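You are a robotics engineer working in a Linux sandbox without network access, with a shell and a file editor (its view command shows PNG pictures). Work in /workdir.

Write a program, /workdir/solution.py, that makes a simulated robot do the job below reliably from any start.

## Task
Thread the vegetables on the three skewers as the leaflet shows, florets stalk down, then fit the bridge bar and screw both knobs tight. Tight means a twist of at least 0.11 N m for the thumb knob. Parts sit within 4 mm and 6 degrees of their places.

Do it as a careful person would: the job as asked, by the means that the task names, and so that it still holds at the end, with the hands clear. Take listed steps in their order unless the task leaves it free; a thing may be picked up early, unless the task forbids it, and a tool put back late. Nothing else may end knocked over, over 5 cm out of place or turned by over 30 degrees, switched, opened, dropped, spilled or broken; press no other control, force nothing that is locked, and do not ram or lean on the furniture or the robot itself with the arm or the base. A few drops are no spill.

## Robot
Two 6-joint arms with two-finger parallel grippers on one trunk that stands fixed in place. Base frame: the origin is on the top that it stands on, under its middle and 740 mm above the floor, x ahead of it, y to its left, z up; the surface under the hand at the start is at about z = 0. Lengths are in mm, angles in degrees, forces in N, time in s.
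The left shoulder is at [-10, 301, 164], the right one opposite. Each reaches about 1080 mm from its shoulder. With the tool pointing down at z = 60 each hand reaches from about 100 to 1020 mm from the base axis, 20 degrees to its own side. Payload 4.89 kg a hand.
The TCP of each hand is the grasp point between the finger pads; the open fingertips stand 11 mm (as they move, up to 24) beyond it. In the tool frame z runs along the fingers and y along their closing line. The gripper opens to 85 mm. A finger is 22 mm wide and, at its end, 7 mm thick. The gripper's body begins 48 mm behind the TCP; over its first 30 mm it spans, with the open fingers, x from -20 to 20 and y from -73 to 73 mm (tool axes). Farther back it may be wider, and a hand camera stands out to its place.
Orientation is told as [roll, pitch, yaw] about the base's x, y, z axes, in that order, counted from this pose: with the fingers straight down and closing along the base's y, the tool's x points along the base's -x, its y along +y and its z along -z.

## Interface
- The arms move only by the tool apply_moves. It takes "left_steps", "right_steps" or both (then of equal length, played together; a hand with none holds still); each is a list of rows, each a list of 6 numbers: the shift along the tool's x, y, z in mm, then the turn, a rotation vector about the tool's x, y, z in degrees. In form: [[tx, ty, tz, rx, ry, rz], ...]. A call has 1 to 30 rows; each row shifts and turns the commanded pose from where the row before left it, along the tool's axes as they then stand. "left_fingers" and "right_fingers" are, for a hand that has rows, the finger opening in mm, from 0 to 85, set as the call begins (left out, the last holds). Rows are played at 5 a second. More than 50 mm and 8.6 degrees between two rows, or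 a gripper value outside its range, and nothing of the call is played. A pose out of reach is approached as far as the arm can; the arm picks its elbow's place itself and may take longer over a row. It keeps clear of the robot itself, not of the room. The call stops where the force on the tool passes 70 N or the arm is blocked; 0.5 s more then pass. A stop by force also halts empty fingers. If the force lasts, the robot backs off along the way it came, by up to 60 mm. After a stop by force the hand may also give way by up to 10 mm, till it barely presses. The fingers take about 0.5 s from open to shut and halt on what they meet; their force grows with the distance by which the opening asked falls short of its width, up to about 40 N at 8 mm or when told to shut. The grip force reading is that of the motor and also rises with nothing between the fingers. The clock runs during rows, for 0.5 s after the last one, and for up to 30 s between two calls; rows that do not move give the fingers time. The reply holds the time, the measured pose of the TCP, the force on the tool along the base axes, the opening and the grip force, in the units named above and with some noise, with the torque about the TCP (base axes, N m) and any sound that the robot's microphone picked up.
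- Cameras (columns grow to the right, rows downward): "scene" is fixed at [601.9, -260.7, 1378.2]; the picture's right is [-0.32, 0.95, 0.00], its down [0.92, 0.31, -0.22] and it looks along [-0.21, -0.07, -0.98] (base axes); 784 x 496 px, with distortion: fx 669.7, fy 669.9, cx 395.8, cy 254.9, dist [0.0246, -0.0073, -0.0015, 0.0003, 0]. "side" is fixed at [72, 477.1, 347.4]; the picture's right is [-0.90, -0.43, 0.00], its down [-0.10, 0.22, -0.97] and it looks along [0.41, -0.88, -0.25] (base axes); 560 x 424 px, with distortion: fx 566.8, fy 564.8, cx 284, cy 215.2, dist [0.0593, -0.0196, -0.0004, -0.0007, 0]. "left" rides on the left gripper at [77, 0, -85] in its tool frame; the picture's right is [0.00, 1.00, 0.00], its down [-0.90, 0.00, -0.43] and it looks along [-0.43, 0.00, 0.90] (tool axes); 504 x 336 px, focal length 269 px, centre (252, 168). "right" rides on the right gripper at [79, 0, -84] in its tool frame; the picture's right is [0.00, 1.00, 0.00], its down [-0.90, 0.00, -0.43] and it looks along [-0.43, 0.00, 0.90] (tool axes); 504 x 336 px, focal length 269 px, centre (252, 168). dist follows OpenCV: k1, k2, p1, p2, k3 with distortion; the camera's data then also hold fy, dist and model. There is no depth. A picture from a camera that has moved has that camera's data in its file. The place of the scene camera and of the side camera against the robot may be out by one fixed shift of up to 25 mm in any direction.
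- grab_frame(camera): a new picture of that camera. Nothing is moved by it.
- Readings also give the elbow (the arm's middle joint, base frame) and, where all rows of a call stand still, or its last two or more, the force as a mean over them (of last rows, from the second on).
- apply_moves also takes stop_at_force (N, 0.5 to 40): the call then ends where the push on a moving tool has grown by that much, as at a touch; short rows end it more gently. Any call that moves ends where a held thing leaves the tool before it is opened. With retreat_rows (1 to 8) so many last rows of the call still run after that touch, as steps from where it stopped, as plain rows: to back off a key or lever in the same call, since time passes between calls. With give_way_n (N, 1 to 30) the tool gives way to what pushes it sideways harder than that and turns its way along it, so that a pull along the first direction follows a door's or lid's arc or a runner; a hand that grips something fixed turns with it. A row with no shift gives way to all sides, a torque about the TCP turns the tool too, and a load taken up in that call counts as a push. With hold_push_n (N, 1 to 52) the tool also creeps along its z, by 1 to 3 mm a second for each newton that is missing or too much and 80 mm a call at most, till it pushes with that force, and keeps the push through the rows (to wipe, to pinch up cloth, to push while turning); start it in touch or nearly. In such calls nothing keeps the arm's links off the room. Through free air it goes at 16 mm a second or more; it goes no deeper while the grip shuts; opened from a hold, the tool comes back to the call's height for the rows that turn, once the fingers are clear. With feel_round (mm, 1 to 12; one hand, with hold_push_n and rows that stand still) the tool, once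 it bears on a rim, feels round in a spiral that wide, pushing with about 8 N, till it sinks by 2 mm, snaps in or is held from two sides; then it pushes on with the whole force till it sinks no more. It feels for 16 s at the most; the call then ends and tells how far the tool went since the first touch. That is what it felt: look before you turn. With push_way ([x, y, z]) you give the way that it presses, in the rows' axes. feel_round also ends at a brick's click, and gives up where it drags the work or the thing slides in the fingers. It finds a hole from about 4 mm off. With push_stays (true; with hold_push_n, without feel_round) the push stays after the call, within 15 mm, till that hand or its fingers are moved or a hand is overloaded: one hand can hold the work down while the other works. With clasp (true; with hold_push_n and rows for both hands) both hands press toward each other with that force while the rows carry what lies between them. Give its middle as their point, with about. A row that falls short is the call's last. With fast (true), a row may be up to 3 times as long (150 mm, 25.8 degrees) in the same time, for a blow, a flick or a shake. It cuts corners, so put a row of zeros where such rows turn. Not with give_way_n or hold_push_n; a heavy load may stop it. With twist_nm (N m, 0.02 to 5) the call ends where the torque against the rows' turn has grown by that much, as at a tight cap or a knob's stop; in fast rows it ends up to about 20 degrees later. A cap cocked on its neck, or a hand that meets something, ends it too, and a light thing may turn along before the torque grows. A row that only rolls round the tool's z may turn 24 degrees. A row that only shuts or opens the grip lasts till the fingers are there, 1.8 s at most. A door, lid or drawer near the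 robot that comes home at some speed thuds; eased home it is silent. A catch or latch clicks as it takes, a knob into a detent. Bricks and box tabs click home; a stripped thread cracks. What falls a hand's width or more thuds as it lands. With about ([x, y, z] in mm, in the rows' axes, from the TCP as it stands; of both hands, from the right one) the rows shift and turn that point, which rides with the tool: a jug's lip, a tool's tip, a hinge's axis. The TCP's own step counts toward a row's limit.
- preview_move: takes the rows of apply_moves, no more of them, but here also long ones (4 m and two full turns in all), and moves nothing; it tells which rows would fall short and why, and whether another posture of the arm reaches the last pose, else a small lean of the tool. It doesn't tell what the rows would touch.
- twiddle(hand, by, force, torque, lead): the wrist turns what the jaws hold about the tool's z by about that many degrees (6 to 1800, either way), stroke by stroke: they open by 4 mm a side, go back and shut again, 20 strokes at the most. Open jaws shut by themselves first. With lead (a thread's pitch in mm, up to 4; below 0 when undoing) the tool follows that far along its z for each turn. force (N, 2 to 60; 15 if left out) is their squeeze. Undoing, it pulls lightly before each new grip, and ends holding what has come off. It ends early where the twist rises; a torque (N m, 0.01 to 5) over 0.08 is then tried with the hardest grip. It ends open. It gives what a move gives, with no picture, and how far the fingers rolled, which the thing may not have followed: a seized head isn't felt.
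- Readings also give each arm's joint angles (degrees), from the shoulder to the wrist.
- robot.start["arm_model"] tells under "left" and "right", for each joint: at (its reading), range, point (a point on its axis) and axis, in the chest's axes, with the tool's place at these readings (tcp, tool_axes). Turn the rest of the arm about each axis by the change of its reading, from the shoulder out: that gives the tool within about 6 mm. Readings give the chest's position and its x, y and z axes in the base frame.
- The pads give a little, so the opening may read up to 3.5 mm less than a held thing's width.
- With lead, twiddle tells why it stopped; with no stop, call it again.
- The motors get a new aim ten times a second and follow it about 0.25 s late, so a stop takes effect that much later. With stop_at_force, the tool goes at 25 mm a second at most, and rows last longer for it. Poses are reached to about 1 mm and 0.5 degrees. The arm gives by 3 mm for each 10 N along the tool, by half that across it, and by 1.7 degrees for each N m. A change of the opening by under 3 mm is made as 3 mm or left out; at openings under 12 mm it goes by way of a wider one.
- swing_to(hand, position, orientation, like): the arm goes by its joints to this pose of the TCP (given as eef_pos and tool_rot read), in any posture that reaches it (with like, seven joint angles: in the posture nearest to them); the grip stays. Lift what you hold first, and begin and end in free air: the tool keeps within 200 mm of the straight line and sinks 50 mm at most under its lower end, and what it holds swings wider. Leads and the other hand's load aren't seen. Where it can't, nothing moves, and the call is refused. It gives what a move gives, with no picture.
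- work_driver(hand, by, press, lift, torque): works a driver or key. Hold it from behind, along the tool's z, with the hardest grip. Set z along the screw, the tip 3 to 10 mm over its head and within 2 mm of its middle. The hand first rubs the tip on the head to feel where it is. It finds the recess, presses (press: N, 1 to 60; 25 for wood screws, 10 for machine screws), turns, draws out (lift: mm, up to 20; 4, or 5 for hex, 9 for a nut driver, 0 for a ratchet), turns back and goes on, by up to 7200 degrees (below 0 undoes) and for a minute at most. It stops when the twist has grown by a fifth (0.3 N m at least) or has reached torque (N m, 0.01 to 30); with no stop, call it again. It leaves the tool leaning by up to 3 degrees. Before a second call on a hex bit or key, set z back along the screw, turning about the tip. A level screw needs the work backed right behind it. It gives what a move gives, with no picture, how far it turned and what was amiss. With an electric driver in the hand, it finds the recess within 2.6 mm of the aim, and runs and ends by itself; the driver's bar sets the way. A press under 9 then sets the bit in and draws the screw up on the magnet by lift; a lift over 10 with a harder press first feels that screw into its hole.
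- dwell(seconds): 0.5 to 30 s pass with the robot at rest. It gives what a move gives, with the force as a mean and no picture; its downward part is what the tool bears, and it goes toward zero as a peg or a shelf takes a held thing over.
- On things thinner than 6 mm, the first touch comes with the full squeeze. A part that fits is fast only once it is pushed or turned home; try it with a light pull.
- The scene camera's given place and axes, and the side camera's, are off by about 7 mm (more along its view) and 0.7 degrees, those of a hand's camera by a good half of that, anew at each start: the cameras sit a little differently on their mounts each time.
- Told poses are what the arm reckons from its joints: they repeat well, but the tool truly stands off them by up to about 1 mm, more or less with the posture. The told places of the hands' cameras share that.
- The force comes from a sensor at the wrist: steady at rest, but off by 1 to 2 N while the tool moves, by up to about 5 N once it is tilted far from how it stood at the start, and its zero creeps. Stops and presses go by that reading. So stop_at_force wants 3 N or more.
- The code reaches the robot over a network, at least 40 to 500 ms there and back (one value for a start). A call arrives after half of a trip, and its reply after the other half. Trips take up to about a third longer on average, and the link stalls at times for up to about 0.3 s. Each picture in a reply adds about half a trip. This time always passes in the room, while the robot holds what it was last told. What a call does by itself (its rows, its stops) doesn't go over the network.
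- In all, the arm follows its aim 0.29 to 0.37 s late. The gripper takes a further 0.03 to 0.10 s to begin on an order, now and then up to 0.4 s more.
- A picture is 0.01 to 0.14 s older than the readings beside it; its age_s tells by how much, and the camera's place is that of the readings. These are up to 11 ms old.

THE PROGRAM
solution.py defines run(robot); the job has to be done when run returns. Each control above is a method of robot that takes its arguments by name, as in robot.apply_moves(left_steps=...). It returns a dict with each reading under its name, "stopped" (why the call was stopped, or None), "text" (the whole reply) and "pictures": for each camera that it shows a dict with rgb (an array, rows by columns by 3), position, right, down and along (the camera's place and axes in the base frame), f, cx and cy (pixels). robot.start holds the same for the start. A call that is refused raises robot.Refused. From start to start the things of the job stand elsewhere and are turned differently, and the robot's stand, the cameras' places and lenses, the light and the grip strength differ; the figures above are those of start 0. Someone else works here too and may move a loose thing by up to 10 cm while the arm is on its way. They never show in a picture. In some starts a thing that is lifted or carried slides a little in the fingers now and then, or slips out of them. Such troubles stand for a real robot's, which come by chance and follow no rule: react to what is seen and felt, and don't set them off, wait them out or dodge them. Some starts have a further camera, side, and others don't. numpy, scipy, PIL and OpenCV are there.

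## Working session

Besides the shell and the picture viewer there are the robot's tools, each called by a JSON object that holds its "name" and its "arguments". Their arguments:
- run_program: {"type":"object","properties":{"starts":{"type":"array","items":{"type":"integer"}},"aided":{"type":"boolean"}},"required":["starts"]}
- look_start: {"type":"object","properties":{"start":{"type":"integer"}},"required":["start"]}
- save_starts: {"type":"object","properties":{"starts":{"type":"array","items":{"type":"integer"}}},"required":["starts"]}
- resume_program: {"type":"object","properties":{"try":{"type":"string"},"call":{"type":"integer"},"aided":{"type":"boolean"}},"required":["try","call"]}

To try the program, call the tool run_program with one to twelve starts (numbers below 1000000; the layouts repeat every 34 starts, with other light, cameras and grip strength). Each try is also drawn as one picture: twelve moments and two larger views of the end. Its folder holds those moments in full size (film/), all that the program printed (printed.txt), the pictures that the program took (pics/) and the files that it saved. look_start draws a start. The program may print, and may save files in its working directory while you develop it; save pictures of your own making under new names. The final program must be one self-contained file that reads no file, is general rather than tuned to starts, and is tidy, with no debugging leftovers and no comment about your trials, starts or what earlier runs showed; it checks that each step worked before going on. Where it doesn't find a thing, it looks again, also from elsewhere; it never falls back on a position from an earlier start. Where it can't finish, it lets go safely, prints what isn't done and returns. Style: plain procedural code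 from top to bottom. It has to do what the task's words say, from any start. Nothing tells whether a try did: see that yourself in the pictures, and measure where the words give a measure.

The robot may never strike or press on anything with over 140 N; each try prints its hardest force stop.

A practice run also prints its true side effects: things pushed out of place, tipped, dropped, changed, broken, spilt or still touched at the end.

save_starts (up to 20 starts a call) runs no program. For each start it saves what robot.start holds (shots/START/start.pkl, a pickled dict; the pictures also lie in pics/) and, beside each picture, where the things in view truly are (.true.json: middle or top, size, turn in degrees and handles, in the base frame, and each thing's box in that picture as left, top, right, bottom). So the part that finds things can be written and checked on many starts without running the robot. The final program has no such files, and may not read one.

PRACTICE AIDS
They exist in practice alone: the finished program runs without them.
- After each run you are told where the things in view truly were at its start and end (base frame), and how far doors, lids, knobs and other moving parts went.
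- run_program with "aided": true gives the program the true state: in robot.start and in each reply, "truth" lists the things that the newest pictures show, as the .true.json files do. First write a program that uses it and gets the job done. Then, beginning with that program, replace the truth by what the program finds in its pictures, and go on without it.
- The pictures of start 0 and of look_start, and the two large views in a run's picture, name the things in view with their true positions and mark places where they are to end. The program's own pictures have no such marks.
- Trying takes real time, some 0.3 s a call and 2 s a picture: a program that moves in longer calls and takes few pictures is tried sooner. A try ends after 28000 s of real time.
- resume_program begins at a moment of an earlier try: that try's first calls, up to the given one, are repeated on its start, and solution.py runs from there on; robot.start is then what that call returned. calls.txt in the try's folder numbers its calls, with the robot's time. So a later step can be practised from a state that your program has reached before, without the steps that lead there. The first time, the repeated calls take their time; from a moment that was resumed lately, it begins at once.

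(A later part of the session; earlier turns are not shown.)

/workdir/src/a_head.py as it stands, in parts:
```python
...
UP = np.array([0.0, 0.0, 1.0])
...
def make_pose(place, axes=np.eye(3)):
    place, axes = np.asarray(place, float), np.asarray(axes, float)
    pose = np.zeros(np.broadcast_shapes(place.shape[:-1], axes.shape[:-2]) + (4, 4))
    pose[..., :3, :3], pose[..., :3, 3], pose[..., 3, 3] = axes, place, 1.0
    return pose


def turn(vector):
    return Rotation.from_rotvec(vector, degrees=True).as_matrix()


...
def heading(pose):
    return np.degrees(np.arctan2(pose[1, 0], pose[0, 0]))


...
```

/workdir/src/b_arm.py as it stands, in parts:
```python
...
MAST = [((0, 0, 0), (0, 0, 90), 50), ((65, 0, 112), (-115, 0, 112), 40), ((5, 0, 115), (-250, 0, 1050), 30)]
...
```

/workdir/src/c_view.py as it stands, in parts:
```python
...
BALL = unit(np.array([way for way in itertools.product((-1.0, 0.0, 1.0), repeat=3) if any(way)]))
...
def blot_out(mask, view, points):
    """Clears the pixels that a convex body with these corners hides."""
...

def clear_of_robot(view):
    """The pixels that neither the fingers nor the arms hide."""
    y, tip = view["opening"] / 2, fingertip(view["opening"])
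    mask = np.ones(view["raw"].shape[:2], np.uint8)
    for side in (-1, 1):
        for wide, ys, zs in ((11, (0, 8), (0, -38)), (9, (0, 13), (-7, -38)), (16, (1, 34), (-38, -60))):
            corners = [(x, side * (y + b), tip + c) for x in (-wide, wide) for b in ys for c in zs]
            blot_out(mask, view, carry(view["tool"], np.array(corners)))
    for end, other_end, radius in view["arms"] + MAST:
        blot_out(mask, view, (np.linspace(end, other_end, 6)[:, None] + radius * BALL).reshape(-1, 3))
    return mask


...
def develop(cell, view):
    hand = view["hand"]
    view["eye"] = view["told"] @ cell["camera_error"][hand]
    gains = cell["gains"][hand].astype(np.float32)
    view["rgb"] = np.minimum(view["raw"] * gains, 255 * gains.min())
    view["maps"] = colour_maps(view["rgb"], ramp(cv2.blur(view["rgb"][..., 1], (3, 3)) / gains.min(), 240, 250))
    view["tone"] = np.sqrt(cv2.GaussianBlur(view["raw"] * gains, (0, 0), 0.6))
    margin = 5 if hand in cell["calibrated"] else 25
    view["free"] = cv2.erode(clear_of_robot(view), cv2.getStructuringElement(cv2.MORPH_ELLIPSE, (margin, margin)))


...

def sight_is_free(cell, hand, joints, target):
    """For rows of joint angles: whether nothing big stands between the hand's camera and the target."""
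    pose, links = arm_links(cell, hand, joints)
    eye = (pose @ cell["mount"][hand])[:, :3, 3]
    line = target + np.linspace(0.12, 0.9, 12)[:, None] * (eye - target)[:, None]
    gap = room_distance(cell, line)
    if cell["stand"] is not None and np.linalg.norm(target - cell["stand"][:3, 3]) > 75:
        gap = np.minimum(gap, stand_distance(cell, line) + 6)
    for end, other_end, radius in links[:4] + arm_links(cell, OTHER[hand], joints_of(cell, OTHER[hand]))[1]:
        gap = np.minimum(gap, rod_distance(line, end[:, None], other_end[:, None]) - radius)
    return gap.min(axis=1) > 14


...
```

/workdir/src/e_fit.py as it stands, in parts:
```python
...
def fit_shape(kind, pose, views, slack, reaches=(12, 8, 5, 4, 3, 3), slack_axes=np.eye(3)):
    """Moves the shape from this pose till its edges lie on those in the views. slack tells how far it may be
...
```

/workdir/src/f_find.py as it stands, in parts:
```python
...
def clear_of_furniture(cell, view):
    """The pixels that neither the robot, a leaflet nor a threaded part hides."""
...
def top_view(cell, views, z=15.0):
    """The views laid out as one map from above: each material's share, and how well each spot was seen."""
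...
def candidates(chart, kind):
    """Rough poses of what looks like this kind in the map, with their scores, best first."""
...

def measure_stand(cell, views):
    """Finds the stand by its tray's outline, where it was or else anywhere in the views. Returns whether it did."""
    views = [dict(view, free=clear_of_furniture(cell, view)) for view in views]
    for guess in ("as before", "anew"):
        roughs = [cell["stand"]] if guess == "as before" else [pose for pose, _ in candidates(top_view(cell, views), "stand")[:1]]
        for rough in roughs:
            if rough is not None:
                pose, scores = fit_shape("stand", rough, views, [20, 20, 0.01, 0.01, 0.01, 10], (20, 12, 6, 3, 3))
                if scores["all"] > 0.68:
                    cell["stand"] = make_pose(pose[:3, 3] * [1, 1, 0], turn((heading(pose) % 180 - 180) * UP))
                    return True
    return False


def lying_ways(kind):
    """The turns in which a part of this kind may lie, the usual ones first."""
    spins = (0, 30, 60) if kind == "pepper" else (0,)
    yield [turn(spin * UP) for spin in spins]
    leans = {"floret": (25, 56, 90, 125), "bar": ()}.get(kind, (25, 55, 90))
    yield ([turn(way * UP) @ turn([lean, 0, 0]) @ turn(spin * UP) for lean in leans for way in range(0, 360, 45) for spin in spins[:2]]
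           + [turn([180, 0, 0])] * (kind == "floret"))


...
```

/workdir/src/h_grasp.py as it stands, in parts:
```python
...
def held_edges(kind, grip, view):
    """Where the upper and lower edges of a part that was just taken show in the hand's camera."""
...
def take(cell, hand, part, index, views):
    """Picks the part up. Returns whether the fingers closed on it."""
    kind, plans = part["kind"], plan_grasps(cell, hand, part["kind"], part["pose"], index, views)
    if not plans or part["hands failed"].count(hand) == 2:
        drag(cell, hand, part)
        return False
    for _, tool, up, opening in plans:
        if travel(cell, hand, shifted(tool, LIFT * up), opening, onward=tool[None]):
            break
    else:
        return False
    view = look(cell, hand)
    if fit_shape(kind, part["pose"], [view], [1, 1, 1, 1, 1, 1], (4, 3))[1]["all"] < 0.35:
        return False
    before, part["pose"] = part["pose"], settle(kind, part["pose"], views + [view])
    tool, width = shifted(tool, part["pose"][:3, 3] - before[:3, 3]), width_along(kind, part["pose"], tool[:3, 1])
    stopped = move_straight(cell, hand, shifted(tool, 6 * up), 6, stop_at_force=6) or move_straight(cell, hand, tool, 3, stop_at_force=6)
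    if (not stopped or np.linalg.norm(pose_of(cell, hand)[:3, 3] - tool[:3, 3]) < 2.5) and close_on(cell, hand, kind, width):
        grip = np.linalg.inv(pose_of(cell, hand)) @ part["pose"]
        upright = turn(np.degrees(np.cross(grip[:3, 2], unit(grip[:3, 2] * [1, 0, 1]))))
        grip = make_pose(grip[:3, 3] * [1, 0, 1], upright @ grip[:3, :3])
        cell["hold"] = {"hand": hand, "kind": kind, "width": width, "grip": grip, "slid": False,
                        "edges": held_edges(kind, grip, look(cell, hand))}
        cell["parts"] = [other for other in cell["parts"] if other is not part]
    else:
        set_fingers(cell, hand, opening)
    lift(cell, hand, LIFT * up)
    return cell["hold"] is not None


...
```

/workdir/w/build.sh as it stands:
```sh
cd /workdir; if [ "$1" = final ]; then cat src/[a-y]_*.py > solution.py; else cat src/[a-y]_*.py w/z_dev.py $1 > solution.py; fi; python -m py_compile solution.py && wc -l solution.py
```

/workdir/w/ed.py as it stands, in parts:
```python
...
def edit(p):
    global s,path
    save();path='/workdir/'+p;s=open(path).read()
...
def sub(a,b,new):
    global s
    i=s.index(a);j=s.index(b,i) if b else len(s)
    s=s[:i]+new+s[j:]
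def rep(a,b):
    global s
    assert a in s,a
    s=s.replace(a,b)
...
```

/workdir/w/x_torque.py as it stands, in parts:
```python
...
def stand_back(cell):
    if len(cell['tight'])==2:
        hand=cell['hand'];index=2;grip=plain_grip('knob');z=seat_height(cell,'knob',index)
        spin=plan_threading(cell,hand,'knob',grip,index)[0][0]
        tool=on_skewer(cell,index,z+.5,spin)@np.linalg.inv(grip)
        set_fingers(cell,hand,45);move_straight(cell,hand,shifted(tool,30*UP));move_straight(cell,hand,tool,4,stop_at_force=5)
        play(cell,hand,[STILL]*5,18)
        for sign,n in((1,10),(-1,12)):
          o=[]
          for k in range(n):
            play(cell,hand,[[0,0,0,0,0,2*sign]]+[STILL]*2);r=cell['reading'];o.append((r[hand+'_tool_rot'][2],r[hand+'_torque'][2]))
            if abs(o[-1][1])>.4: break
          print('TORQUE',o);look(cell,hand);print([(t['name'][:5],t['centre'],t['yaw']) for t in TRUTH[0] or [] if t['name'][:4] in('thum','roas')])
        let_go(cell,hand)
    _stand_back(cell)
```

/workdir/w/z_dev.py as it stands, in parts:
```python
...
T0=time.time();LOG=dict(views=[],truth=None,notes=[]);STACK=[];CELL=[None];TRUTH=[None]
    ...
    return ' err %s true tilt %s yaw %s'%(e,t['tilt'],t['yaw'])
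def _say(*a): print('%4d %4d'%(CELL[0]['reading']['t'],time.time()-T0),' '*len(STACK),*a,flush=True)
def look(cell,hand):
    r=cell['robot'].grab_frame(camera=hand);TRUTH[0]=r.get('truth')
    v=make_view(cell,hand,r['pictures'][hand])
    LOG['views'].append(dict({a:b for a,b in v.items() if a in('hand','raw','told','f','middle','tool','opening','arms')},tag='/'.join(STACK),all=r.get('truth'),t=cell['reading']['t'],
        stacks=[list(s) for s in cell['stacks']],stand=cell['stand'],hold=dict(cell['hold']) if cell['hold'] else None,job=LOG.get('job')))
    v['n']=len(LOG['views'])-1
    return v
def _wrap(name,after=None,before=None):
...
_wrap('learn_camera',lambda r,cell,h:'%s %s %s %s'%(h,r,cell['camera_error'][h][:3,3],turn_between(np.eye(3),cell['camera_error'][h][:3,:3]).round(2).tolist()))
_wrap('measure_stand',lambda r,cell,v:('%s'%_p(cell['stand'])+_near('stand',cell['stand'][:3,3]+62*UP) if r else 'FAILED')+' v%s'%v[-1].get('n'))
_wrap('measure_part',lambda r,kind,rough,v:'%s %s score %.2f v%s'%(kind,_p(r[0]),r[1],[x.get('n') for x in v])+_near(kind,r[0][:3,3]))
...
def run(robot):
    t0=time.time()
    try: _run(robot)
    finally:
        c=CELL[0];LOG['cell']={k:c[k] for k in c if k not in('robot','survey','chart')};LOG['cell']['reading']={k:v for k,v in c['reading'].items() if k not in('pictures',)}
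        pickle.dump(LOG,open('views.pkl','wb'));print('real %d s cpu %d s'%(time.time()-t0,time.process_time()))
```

```bash
cd /workdir && cat > w/e1.py <<'E'
from ed import *
edit('src/c_view.py')
rep('''def clear_of_robot(view):
    """The pixels that neither the fingers nor the arms hide."""''','''def clear_of_robot(view, rods, margin=5):
    """The pixels that neither the fingers nor these rods hide."""''')
rep('''    for end, other_end, radius in view["arms"] + MAST:
        blot_out(mask, view, (np.linspace(end, other_end, 6)[:, None] + radius * BALL).reshape(-1, 3))
    return mask
''','''    for end, other_end, radius in rods:
        blot_out(mask, view, (np.linspace(end, other_end, 6)[:, None] + radius * BALL).reshape(-1, 3))
    return cv2.erode(mask, cv2.getStructuringElement(cv2.MORPH_ELLIPSE, (margin, margin)))
''')
rep('''    margin = 5 if hand in cell["calibrated"] else 25
    view["free"] = cv2.erode(clear_of_robot(view), cv2.getStructuringElement(cv2.MORPH_ELLIPSE, (margin, margin)))
''','''    view["free"] = clear_of_robot(view, view["arms"] + MAST, 5 if hand in cell["calibrated"] else 25)
''')
rep('''def sight_is_free(''','''def close_up(cell, hand):
    """A picture of something so near that only the fingers can hide it."""
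    view = look(cell, hand)
    return dict(view, free=clear_of_robot(view, []))


def sight_is_free(''')
edit('src/h_grasp.py')
rep('''    view = look(cell, hand)
    if fit_shape''','''    view = close_up(cell, hand)
    if fit_shape''')
rep("held_edges(kind, grip, look(cell, hand))","held_edges(kind, grip, close_up(cell, hand))")
edit('src/f_find.py')
sub('def measure_stand','def lying_ways','''def fit_stand(rough, views):
    pose, scores = fit_shape("stand", rough, views, [20, 20, 0.01, 0.01, 0.01, 10], (20, 12, 6, 3, 3))
    return pose, scores["all"]


def measure_stand(cell, views):
    """Finds the stand by its tray's outline, where it was or else anywhere in the views. Returns whether it did."""
    views = [dict(view, free=clear_of_furniture(cell, view)) for view in views]
    fits = [fit_stand(cell["stand"], views)]
    if fits[0][1] < 0.88:
        fits += [fit_stand(rough, views) for rough, _ in candidates(top_view(cell, views), "stand")[:1]]
    pose, score = max(fits, key=lambda fit: fit[1])
    if score > 0.7:
        cell["stand"] = make_pose(pose[:3, 3] * [1, 1, 0], turn((heading(pose) % 180 - 180) * UP))
    return score > 0.7


''')
edit('w/z_dev.py')
rep("_wrap('measure_stand',lambda r,cell,v:(","_wrap('fit_stand',lambda r,*a:LOG.setdefault('sc',[]).append(round(r[1],2)))\n_wrap('measure_stand',lambda r,cell,v:str(LOG.pop('sc'))+(")
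rep("""        pickle.dump(LOG,open('views.pkl','wb'));print('real %d s cpu %d s'%(time.time()-t0,time.process_time()))""","""        pickle.dump(LOG,open('views.pkl','wb'));print('real %d s cpu %d s'%(time.time()-t0,time.process_time()))""")
rep("def _say(*a): print('%4d %4d'%(CELL[0]['reading']['t'],time.time()-T0),' '*len(STACK),*a,flush=True)","_LF=open('log.txt','w')\ndef _say(*a): print('%4d %4d'%(CELL[0]['reading']['t'],time.time()-T0),' '*len(STACK),*a,flush=True,file=_LF)")
E
cd w && python e1.py && cd .. && sed -i "s/print('TORQUE',o)/_say('TORQUE',o)/; s/look(cell,hand);print(/look(cell,hand);_say(/" w/x_torque.py && sh w/build.sh w/x_torque.py
```

```text
1695 solution.py
```

{"name": "run_program", "arguments": {"starts": [13,2], "aided": true}}

```text
start 13: the program ran to its end; ended at 1676 s after 660 calls; force stops 0; side effects: none; picture: runs/021_start13/film.png
truly, at the start (base frame, mm): roasting stand middle [368.0, -540.0, 62.0], turned -90.0 degrees; corn cob round middle [184.0, -210.0, 17.0], turned 146.0 degrees; pepper square middle [147.0, -608.0, 6.0], turned 156.0 degrees; courgette round middle [223.0, -358.0, 18.0], turned -135.0 degrees; cored floret middle [389.0, -762.0, 24.0], turned -84.0 degrees; courgette round middle [218.0, -290.0, 18.0], turned -122.0 degrees; cored floret middle [100.0, -779.0, 16.0], turned -80.0 degrees; corn cob round middle [527.0, -260.0, 11.0], turned 2.0 degrees; pepper square middle [269.0, -567.0, 6.0], turned 19.0 degrees; pepper square middle [222.0, -662.0, 6.0], turned 12.0 degrees; courgette round middle [469.0, -413.0, 10.0], turned -66.0 degrees; cored floret middle [489.0, -810.0, 24.0], turned 147.0 degrees; corn cob round middle [327.0, -379.0, 16.0], turned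 -176.0 degrees; bridge bar middle [468.0, -565.0, 5.0], turned -87.0 degrees; thumb knob middle [231.0, -488.0, 9.0], turned -54.0 degrees; thumb knob middle [210.0, -789.0, 9.0], turned 179.0 degrees
truly, at the end (base frame, mm): roasting stand middle [368.0, -538.0, 62.0], turned -90.0 degrees; corn cob round middle [368.0, -605.0, 91.0], turned 63.0 degrees; pepper square middle [369.0, -471.0, 44.0], turned -91.0 degrees; courgette round middle [368.0, -604.0, 38.0], turned -24.0 degrees; cored floret middle [367.0, -537.0, 52.0], turned 9.0 degrees; courgette round middle [367.0, -472.0, 60.0], turned -178.0 degrees; cored floret middle [368.0, -472.0, 86.0], turned -166.0 degrees; corn cob round middle [368.0, -539.0, 79.0], turned 104.0 degrees; pepper square middle [369.0, -605.0, 22.0], turned 92.0 degrees; pepper square middle [369.0, -539.0, 96.0], turned 1.0 degrees; courgette round middle [369.0, -538.0, 26.0], turned -139.0 degrees; cored floret middle [369.0, -603.0, 64.0], turned -80.0 degrees; corn cob round middle [369.0, -472.0, 27.0], turned 62.0 degrees; bridge bar middle [369.0, -537.0, 107.0], turned -90.0 degrees; thumb knob middle [368.0, -604.0, 120.0], turned -18.0 degrees; thumb knob middle [368.0, -472.0, 120.0], turned -151.0 degrees
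Done: all threaded, the bar is on and both knobs are tight.
real 2546 s cpu 60 s

start 2: the program ran to its end; ended at 1665 s after 883 calls; force stops 0; side effects: none; picture: runs/021_start2/film.png
truly, at the start (base frame, mm): roasting stand middle [359.0, -118.0, 62.0], turned -90.0 degrees; corn cob round middle [460.0, -27.0, 11.0], turned 166.0 degrees; pepper square middle [296.0, -327.0, 14.0], turned -90.0 degrees; courgette round middle [482.0, 235.0, 10.0], turned -28.0 degrees; cored floret middle [532.0, -428.0, 16.0], turned -172.0 degrees; courgette round middle [405.0, 91.0, 18.0], turned 4.0 degrees; cored floret middle [271.0, -425.0, 24.0], turned -171.0 degrees; corn cob round middle [197.0, 92.0, 11.0], turned 93.0 degrees; pepper square middle [239.0, -226.0, 6.0], turned -94.0 degrees; pepper square middle [464.0, -480.0, 6.0], turned -32.0 degrees; courgette round middle [194.0, -49.0, 10.0], turned 93.0 degrees; cored floret middle [486.0, -250.0, 16.0], turned -162.0 degrees; corn cob round middle [399.0, 188.0, 11.0], turned -36.0 degrees; bridge bar middle [468.0, -140.0, 5.0], turned -90.0 degrees; thumb knob middle [260.0, -75.0, 9.0], turned 22.0 degrees; thumb knob middle [161.0, -144.0, 9.0], turned -122.0 degrees
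truly, at the end (base frame, mm): roasting stand middle [358.0, -116.0, 62.0], turned -89.0 degrees; corn cob round middle [356.0, -49.0, 27.0], turned 64.0 degrees; pepper square middle [356.0, -49.0, 44.0], turned 1.0 degrees; courgette round middle [359.0, -181.0, 38.0], turned 70.0 degrees; cored floret middle [358.0, -182.0, 64.0], turned -83.0 degrees; courgette round middle [357.0, -49.0, 60.0], turned -102.0 degrees; cored floret middle [358.0, -50.0, 86.0], turned -38.0 degrees; corn cob round middle [359.0, -181.0, 91.0], turned 27.0 degrees; pepper square middle [358.0, -181.0, 22.0], turned -178.0 degrees; pepper square middle [358.0, -115.0, 96.0], turned -89.0 degrees; courgette round middle [358.0, -115.0, 26.0], turned -14.0 degrees; cored floret middle [357.0, -115.0, 52.0], turned 82.0 degrees; corn cob round middle [358.0, -115.0, 79.0], turned 54.0 degrees; bridge bar middle [358.0, -116.0, 107.0], turned -89.0 degrees; thumb knob middle [357.0, -50.0, 120.0], turned 27.0 degrees; thumb knob middle [358.0, -182.0, 120.0], turned 113.0 degrees
Done: all threaded, the bar is on and both knobs are tight.
real 2510 s cpu 133 s
```

```bash
cd /workdir; ls runs | tail -20; ls runs/021_start13 | head; wc -l src/*.py; wc -l runs/021_*/log.txt
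```

```text
014_start12
015_start10
015_start17
015_start30
016_start13
016_start30
017_start30
018_start30
019_start15
019_start2
019_start22
019_start24
019_start32
019_start7
020_start14
020_start3
020_start30
020_start5
021_start13
021_start2
calls.txt
film
film.png
log.txt
pics
printed.txt
solution.py
views.pkl
   85 src/a_head.py
  323 src/b_arm.py
  170 src/c_view.py
   62 src/d_calib.py
  112 src/e_fit.py
  186 src/f_find.py
   87 src/g_survey.py
  273 src/h_grasp.py
  202 src/i_thread.py
   92 src/j_job.py
 1592 total
  157 runs/021_start13/log.txt
  222 runs/021_start2/log.txt
  379 total
```

```bash
cd /workdir; cat src/a_head.py src/b_arm.py
```

```text
"""Thread the vegetables on the three skewers, fit the bridge bar and screw both knobs tight.

Lengths are in mm, angles in degrees. A pose is a 4 x 4 matrix in the base frame. A part's own
frame lies in its middle, with z along its hole.
"""
import itertools

import cv2
import numpy as np
from scipy import ndimage, optimize
from scipy.sparse import csgraph
from scipy.spatial.transform import Rotation

UP = np.array([0.0, 0.0, 1.0])
TOOL_DOWN = np.diag([-1.0, 1.0, -1.0])

# The leaflet's steps 2 to 5, each from the reader's left to the right.
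LAYERS = [("corn", "courgette", "pepper"),
          ("pepper", "floret", "courgette"),
          ("courgette", "corn", "floret"),
          ("floret", "pepper", "corn")]

SKEWERS = ("left", "middle", "right")

HEIGHT = {"corn": 22.0, "courgette": 20.0, "pepper": 12.0, "floret": 32.0, "knob": 17.0, "bar": 10.0}
WIDTH = {"corn": 43.0, "courgette": 40.0, "pepper": 36.0, "floret": 41.0, "knob": 27.0, "bar": 22.0}
BAR_LENGTH = 164.0
SKEWER_PITCH = 66.0
SKEWER_TOP = 124.0
COLLAR_TOP = 16.0
BOARD_TOP = 8.0
TRAY_FLOOR = 4.0


# ---------------------------------------------------------------- poses

def unit(v):
    return v / np.maximum(np.linalg.norm(v, axis=-1, keepdims=True), 1e-9)


def make_pose(place, axes=np.eye(3)):
    place, axes = np.asarray(place, float), np.asarray(axes, float)
    pose = np.zeros(np.broadcast_shapes(place.shape[:-1], axes.shape[:-2]) + (4, 4))
    pose[..., :3, :3], pose[..., :3, 3], pose[..., 3, 3] = axes, place, 1.0
    return pose


def turn(vector):
    return Rotation.from_rotvec(vector, degrees=True).as_matrix()


def turn_between(axes, other):
    return Rotation.from_matrix(axes.T @ other).as_rotvec(degrees=True)


def shifted(pose, by):
    return make_pose(pose[..., :3, 3] + by, pose[..., :3, :3])


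def carry(pose, points):
    return points @ np.swapaxes(pose[..., :3, :3], -1, -2) + pose[..., None, :3, 3]


def tool_axes(roll, pitch, yaw):
    return Rotation.from_euler("xyz", [roll, pitch, yaw], degrees=True).as_matrix() @ TOOL_DOWN


def distance(pose, other):
    """How far apart two poses are, seen from above."""
    return np.linalg.norm(pose[:2, 3] - other[:2, 3])


def alike(pose, other):
    """Whether two poses are turned nearly the same way."""
    return np.trace(pose[:3, :3].T @ other[:3, :3]) > 2.95


def heading(pose):
    return np.degrees(np.arctan2(pose[1, 0], pose[0, 0]))


def tilt(pose):
    return np.degrees(np.arccos(np.clip(pose[..., 2, 2], -1, 1)))


# ---------------------------------------------------------------- the arms and what they must keep clear of

SIDE = {"left": -1, "right": 1}
OTHER = {"left": "right", "right": "left"}
UPPER_ARM, FOREARM, WRIST_OFFSET, WRIST_LINK, TOOL_LENGTH = 425.0, 392.0, 134.0, 100.0, 242.0
JOINT_LOW = np.array([-165.0, -90.0, 16.0, -60.0, 22.0, -171.0])
JOINT_HIGH = np.array([165.0, 108.0, 161.0, 265.0, 158.0, 171.0])
JOINT_SWEEP = np.array([10.0, 10.0, 8.0, 5.0, 4.0, 1.5])
PARKED = {"left": np.array([-15.0, -15.0, 95.0, 80.0, 90.0, 0.0]),
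          "right": np.array([75.0, 0.0, 40.0, 40.0, 90.0, 0.0])}
PALM = -48.0
HAND_MARGINS = (0.0, 8.0, 29.0, 4.0, 4.0, 4.0)
ARM_FOOT = (100.0, 70.0)
MAST = [((0, 0, 0), (0, 0, 90), 50), ((65, 0, 112), (-115, 0, 112), 40), ((5, 0, 115), (-250, 0, 1050), 30)]


def fingertip(opening):
    """How far the fingertips stand beyond the TCP."""
    return np.sqrt(57.5 ** 2 - (opening / 2 - 5.5) ** 2) - 33.0


def arm_links(cell, hand, joints):
    """The tool's poses, and the links as (end, end, radius), for rows of joint angles."""
    q, side = np.radians(np.atleast_2d(joints)), SIDE[hand]
    swing = side * q[:, 0]
    ahead = np.stack([np.cos(swing), np.sin(swing), 0 * swing], 1)
    across = side * np.cross(UP, ahead)
    pitch = q[:, 1] + q[:, 2] - q[:, 3]
    upper, fore, link = [np.sin(a)[:, None] * ahead + np.cos(a)[:, None] * UP
                         for a in (q[:, 1], q[:, 1] + q[:, 2], pitch + np.pi / 2)]
    shoulder = cell["shoulder"][hand] + 0 * ahead
    elbow = shoulder + UPPER_ARM * upper
    wrist1 = elbow + FOREARM * fore
    wrist2 = wrist1 + WRIST_OFFSET * across
    wrist3 = wrist2 + WRIST_LINK * link
    bend = np.stack([pitch, -side * (q[:, 4] - np.pi / 2), -side * q[:, 5]], 1)
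    axes = (Rotation.from_rotvec(swing[:, None] * UP) * Rotation.from_euler("YXZ", bend)).as_matrix() @ TOOL_DOWN
    along = axes[:, :, 2]
    links = [(shoulder - 130 * UP, shoulder + 30 * UP, 64), (shoulder, shoulder + 168 * across, 64),
             (shoulder + 138 * across, elbow + 138 * across, 54), (elbow + 168 * across, elbow + 10 * across, 64),
             (elbow + 7 * across, wrist1 + 7 * across, 43), (wrist1 - 28 * across, wrist2, 43),
             (wrist2 - 33 * link, wrist3, 43), (wrist3 - 33 * along, wrist3 + 125 * along, 42)]
    return make_pose(wrist3 + TOOL_LENGTH * along, axes), links


def solve_joints(cell, hand, poses):
    """Joint angles for these tool poses, and which of the poses are in reach."""
    poses, side = np.reshape(poses, (-1, 4, 4)), SIDE[hand]
    wrist = poses[:, :3, 3] - TOOL_LENGTH * poses[:, :3, 2] - cell["shoulder"][hand]
    out = np.sqrt(np.maximum(wrist[:, 0] ** 2 + wrist[:, 1] ** 2 - WRIST_OFFSET ** 2, 0))
    swing = np.arctan2(wrist[:, 1], wrist[:, 0]) - side * np.arctan2(WRIST_OFFSET, out)
    m = Rotation.from_rotvec(-swing[:, None] * UP).as_matrix() @ poses[:, :3, :3] @ TOOL_DOWN
    pitch = np.arctan2(m[:, 0, 2], m[:, 2, 2])
    r, z = out - WRIST_LINK * np.cos(pitch), wrist[:, 2] + WRIST_LINK * np.sin(pitch)
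    elbow = np.arccos(np.clip((r * r + z * z - UPPER_ARM ** 2 - FOREARM ** 2) / (2 * UPPER_ARM * FOREARM), -1, 1))
    lift = np.arctan2(r, z) - np.arctan2(FOREARM * np.sin(elbow), UPPER_ARM + FOREARM * np.cos(elbow))
    q = np.degrees(np.stack([side * swing, lift, elbow, lift + elbow - pitch,
                             np.pi / 2 + side * np.arcsin(np.clip(m[:, 1, 2], -1, 1)),
                             -side * np.arctan2(m[:, 1, 0], m[:, 1, 1])], 1))
    return q, (out > 70) & np.all((q >= JOINT_LOW) & (q <= JOINT_HIGH), axis=1)


def hand_balls(opening):
    """Balls (x, y, z, radius) in the tool frame that cover the gripper; the fingers' come first."""
    y, tip = opening / 2, fingertip(opening)
    balls = [(x, s * (y + 6), tip - back, 6.5) for s in (-1, 1) for x in (-5, 5) for back in (6.5, 17, 28)]
    for s in (-1, 1):
        balls += [(0, s * (y + 9), tip - 44, 15), (0, s * (y + 22), tip - 52, 14), (0, s * 55, -82, 17),
                  (0, s * (y + 77) / 2, (tip - 134) / 2, 15), (0, s * (y + 20) / 2, (tip - 128) / 2, 21),
                  (0, s * 20, -76, 27), (-42, s * 9, -92, 18), (-42, s * 9, -112, 18)]
    return np.array(balls + [(81, 0, -99, 23), (52, 0, -114, 14)], float)


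def load_balls(kind, grip):
    """Balls in the tool frame that cover a held part."""
    if kind == "bar":
        middles, radius = [(x, 0, 0) for x in np.linspace(-72, 72, 9)], 13.0
    else:
        radius = min(HEIGHT[kind], 20.0) / 2 + 1
        ring = WIDTH[kind] / 2 - radius + 2
        middles = [(ring * np.cos(a), ring * np.sin(a), z) for a in np.arange(8) * np.pi / 4
                   for z in {radius - 1 - HEIGHT[kind] / 2, HEIGHT[kind] / 2 - radius + 1}]
    return np.c_[carry(grip, np.array(middles, float)), np.full(len(middles), radius)]


def rod_distance(points, end, other_end):
    along = np.asarray(other_end, float) - end
    offset = points - end
    share = np.clip(np.sum(offset * along, -1) / np.maximum(np.sum(along * along, -1), 1e-9), 0, 1)
    return np.linalg.norm(offset - share[..., None] * along, axis=-1)


def skewer_foot(stand, index):
    return carry(stand, np.array([[(index - 1) * SKEWER_PITCH, 0.0, 0.0]]))[0]


def stack_top(cell, index):
    return COLLAR_TOP + sum(HEIGHT[kind] for kind in cell["stacks"][index])


def room_distance(cell, points):
    """Distance from the walls, from the standing leaflets and from the mast."""
    x, y, z = np.moveaxis(points, -1, 0)
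    gap = np.minimum(cell["far_wall"] - x, y - cell["side_wall"])
    for front, low, high in cell["leaflets"]:
        beside = np.maximum(low - y, y - high)
        before = np.maximum((front - x) * 0.89 + z * 0.45, np.maximum(z - 270, front - x))
        under = np.minimum(np.minimum(-before - 10, z - 6), beside + 45)
        gap = np.minimum(gap, np.hypot(np.maximum(np.maximum(before, under), 0), np.maximum(beside, 0)))
    for end, other_end, radius in MAST:
        gap = np.minimum(gap, rod_distance(points, np.array(end), other_end) - radius)
    return gap


def stand_distance(cell, points, spare=None):
    """Distance from the stand and from what is threaded on it, but for the skewer that is worked on."""
    if cell["stand"] is None:
        return np.full(points.shape[:-1], np.inf)
    x, y, z = np.moveaxis((points - cell["stand"][:3, 3]) @ cell["stand"][:3, :3], -1, 0)
    outside = np.maximum(abs(x) - 101, abs(y) - 46)
    gap = np.hypot(outside, np.maximum(z - 10, 0)) - 4
    gap = np.where(outside < 0, np.minimum(gap, z - TRAY_FLOOR), gap)
    for index, stack in enumerate(cell["stacks"]):
        if index != spare:
            off = np.hypot(x - (index - 1) * SKEWER_PITCH, y)
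            skewer = (14.0, SKEWER_TOP + 8) if cell["bar_on"] else (3.5, SKEWER_TOP)
            for radius, height in (skewer, (23.0 if stack else 12.0, stack_top(cell, index))):
                gap = np.minimum(gap, np.hypot(np.maximum(off - radius, 0), np.maximum(z - height, 0)))
    return gap


def clearance(cell, hand, joints, opening, load=None, spare=None, floor=0.0):
    """For each row of joint angles, the least room that is left beyond the usual margins."""
    pose, links = arm_links(cell, hand, joints)
    balls = hand_balls(opening) if load is None else np.vstack([hand_balls(opening), load])
    points, radii = [carry(pose, balls[:, :3])], [balls[:, 3]]
    for (end, other_end, radius), count in zip(links[:0:-1], (6, 5, 6, 10, 5, 10, 4)):
        points.append(end[:, None] + np.linspace(0, 1, count)[:, None] * (other_end - end)[:, None])
        radii.append(np.full(count, radius + 5.0))
    points, radii = np.concatenate(points, 1), np.concatenate(radii)
    gap = np.minimum(room_distance(cell, points) - 6, stand_distance(cell, points, spare) - 2)
    gap = np.minimum(gap, points[..., 2] - floor)
    other_pose, other_links = arm_links(cell, OTHER[hand], joints_of(cell, OTHER[hand]))
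    hand_rod = (other_pose[:, :3, 3] - 30 * other_pose[:, :3, 2], other_pose[:, :3, 3] - 90 * other_pose[:, :3, 2], 95)
    is_hand = np.arange(len(radii)) < len(balls)
    for (end, other_end, radius), margin in itertools.zip_longest(other_links + [hand_rod], HAND_MARGINS, fillvalue=4.0):
        gap = np.minimum(gap, rod_distance(points, end[0], other_end[0]) - radius - 7 - margin * is_hand)
    own = [(slice(len(balls)), link, margin) for link, margin in zip(links, HAND_MARGINS)]
    own += [(slice(len(balls), len(balls) + 11), link, 4.0) for link in links[:3]]
    for some, (end, other_end, radius), margin in own + [(slice(len(balls) + 11, len(balls) + 27), links[0], 16.0)]:
        gap[:, some] = np.minimum(gap[:, some], rod_distance(points[:, some], end[:, None], other_end[:, None]) - radius - margin)
    for shoulder in cell["shoulder"].values():
        off = np.linalg.norm(points[..., :2] - shoulder[:2], axis=-1)
        gap = np.minimum(gap, np.hypot(np.maximum(off - ARM_FOOT[0], 0), np.maximum(points[..., 2] - ARM_FOOT[1], 0)))
    return np.min(gap - radii, axis=1)


def joint_line(start, end, step=12.0):
    count = max(1, int(np.ceil(np.linalg.norm((end - start) * JOINT_SWEEP) / step)))
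    return start + np.linspace(0, 1, count + 1)[:, None] * (end - start)


def find_path(cell, hand, goal, opening, load=None):
    """Postures that lead from where the arm is to the goal through free air, or None."""
    start = joints_of(cell, hand)
    ends = np.array([start, goal])
    end_room = clearance(cell, hand, ends, opening, load, floor=50.0)

    def free(a, b):
        line = joint_line(a, b)
        away = np.linalg.norm((line[:, None] - ends) * JOINT_SWEEP, axis=2)
        wanted = np.minimum(14.0, np.min(end_room - 1.5 + 0.04 * away, axis=1))
        wrist = arm_links(cell, hand, line)[1][7][0] - cell["shoulder"][hand]
        if np.any(np.hypot(wrist[:, 0], wrist[:, 1]) < 1.1 * WRIST_OFFSET):
            return False
        return bool(np.all(clearance(cell, hand, line, opening, load, floor=50.0) >= wanted))

    if free(start, goal):
        return [start, goal]
    dice = np.random.default_rng(0)
    poses = arm_links(cell, hand, ends)[0]
    raised, reached = solve_joints(cell, hand, [shifted(poses, [-back, 0, up]) for up in (40, 90, 160) for back in (0, 60)])
    nodes = np.vstack([ends, raised[reached]])
    blocked = set()
    for spread in (0.3, 0.7, 1.2, 1.8):
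        extra = start + dice.random((300, 6)) * (goal - start) + spread * dice.normal(size=(300, 6)) * [25, 25, 25, 25, 15, 30]
        extra[:, 3] = extra[:, 1] + extra[:, 2] - spread * dice.normal(size=300) * 20
        extra = extra[np.all((extra > JOINT_LOW) & (extra < JOINT_HIGH), axis=1)]
        nodes = np.vstack([nodes, extra[clearance(cell, hand, extra, opening, load, floor=50.0) > 17][:40]])
        cost = np.linalg.norm((nodes[:, None] - nodes) * JOINT_SWEEP, axis=2) + 60
        checked = set()
        for _ in range(400):
            for a, b in blocked:
                cost[a, b] = cost[b, a] = 0
            before = csgraph.dijkstra(cost, indices=1, return_predecessors=True)[1]
            if before[0] < 0:
                break
            chain = [0]
            while chain[-1] != 1:
                chain.append(before[chain[-1]])
            for edge in zip(chain, chain[1:]):
                if edge not in checked and not free(nodes[edge[0]], nodes[edge[1]]):
                    blocked.add(edge)
                    break
                checked.add(edge)
            else:
                return list(nodes[chain])
    return None


def straight_line(start, end, step=45.0):
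    spin = turn_between(start[:3, :3], end[:3, :3])
    shift = end[:3, 3] - start[:3, 3]
    count = max(1, int(np.ceil(max(np.linalg.norm(shift) / step, np.linalg.norm(spin) / 8.5))))
    share = np.arange(1, count + 1)[:, None] / count
    return make_pose(start[:3, 3] + share * shift, start[:3, :3] @ turn(share * spin))


# ---------------------------------------------------------------- moving

STILL = [0.0] * 6


def joints_of(cell, hand):
    return np.delete(cell["reading"][hand + "_joint angles"], 2).astype(float)


def as_if_parked(cell, hand):
    return dict(cell, reading=dict(cell["reading"], **{hand + "_joint angles": np.insert(PARKED[hand], 2, 0)}))


def feasible(cell, hand, poses, opening, load=None, spare=None, floor=0.0):
    """The room that is left at each of these tool poses; far below 0 where one is out of reach."""
    joints, reached = solve_joints(cell, hand, poses)
    room = np.full(len(joints), -999.0)
    if reached.any():
        room[reached] = clearance(cell, hand, joints[reached], opening, load, spare, floor)
    return room.reshape(np.shape(poses)[:-2])


def pose_of(cell, hand):
    return make_pose(cell["reading"][hand + "_eef_pos"], tool_axes(*cell["reading"][hand + "_tool_rot"]))


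def opening_of(cell, hand):
    return cell["reading"][hand + "_gripper_width"]


def rows_along(start, poses):
    steps = np.linalg.inv(np.concatenate([[start], poses[:-1]])) @ poses
    return np.c_[steps[:, :3, 3], Rotation.from_matrix(steps[:, :3, :3]).as_rotvec(degrees=True)].tolist()


def play(cell, hand, rows, fingers=None, **options):
    """Plays the rows. Returns why they were stopped, or None."""
    if fingers is not None:
        options[hand + "_fingers"] = float(np.clip(fingers, 0, 85))
    for first in range(0, len(rows), 30):
        try:
            cell["reading"] = cell["robot"].apply_moves(**{hand + "_steps": rows[first:first + 30]}, **options)
        except cell["robot"].Refused as refusal:
            return str(refusal)
        if cell["reading"]["stopped"]:
            break
    return cell["reading"]["stopped"]


def set_fingers(cell, hand, opening):
    play(cell, hand, [STILL] * 3, opening)


def move_straight(cell, hand, pose, step=45.0, **options):
    start = pose_of(cell, hand)
    return play(cell, hand, rows_along(start, straight_line(start, pose, step)) + [STILL] * 2, **options)


def lift(cell, hand, by, step=20.0):
    return move_straight(cell, hand, shifted(pose_of(cell, hand), by), step)


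def path_poses(cell, hand, path):
    """The tool's poses along a chain of postures, each at most a row's length from the last."""
    fine = arm_links(cell, hand, np.vstack([joint_line(a, b, 1.5) for a, b in zip(path, path[1:])]))[0]
    steps = np.array(rows_along(fine[0], fine))
    length = np.cumsum(np.maximum(np.linalg.norm(steps[:, :3], axis=1) / 44, np.linalg.norm(steps[:, 3:], axis=1) / 7.4))
    marks = np.linspace(0, length[-1], max(1, int(np.ceil(length[-1]))) + 1)[1:]
    poses = [pose_of(cell, hand)]
    for pose in fine[np.minimum(np.searchsorted(length, marks), len(fine) - 1)]:
        poses += list(straight_line(poses[-1], pose, 49.0))
    return np.array(poses[1:])


def robot_agrees(cell, hand, poses):
    """Asks the robot whether it can go through these poses without meeting itself."""
    keep = np.unique(np.linspace(0, len(poses) - 1, min(len(poses), 30)).round().astype(int))
    try:
        reply = cell["robot"].preview_move(**{hand + "_steps": rows_along(pose_of(cell, hand), poses[keep])})
    except cell["robot"].Refused:
        return True
    return "fall short" not in reply["text"]


def travel(cell, hand, goal, fingers=None, load=None, onward=None):
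    """Takes the tool through free air to a pose. Returns whether it got there."""
    if fingers is not None and fingers < opening_of(cell, hand) - 10:
        set_fingers(cell, hand, fingers)
    joints, reached = solve_joints(cell, hand, goal)
    path = find_path(cell, hand, joints[0], max(opening_of(cell, hand), fingers or 0), load) if reached[0] else None
    if path is None:
        return False
    poses = path_poses(cell, hand, path)
    if not robot_agrees(cell, hand, poses if onward is None else np.concatenate([poses, onward])):
        return False
    stopped = play(cell, hand, rows_along(pose_of(cell, hand), poses) + [STILL] * 2, fingers)
    return not stopped and np.linalg.norm(pose_of(cell, hand)[:3, 3] - goal[:3, 3]) < 8


def park(cell, hand):
    if np.abs(joints_of(cell, hand) - PARKED[hand]).max() < 4:
        return True
    return travel(cell, hand, arm_links(cell, hand, PARKED[hand])[0][0])
```

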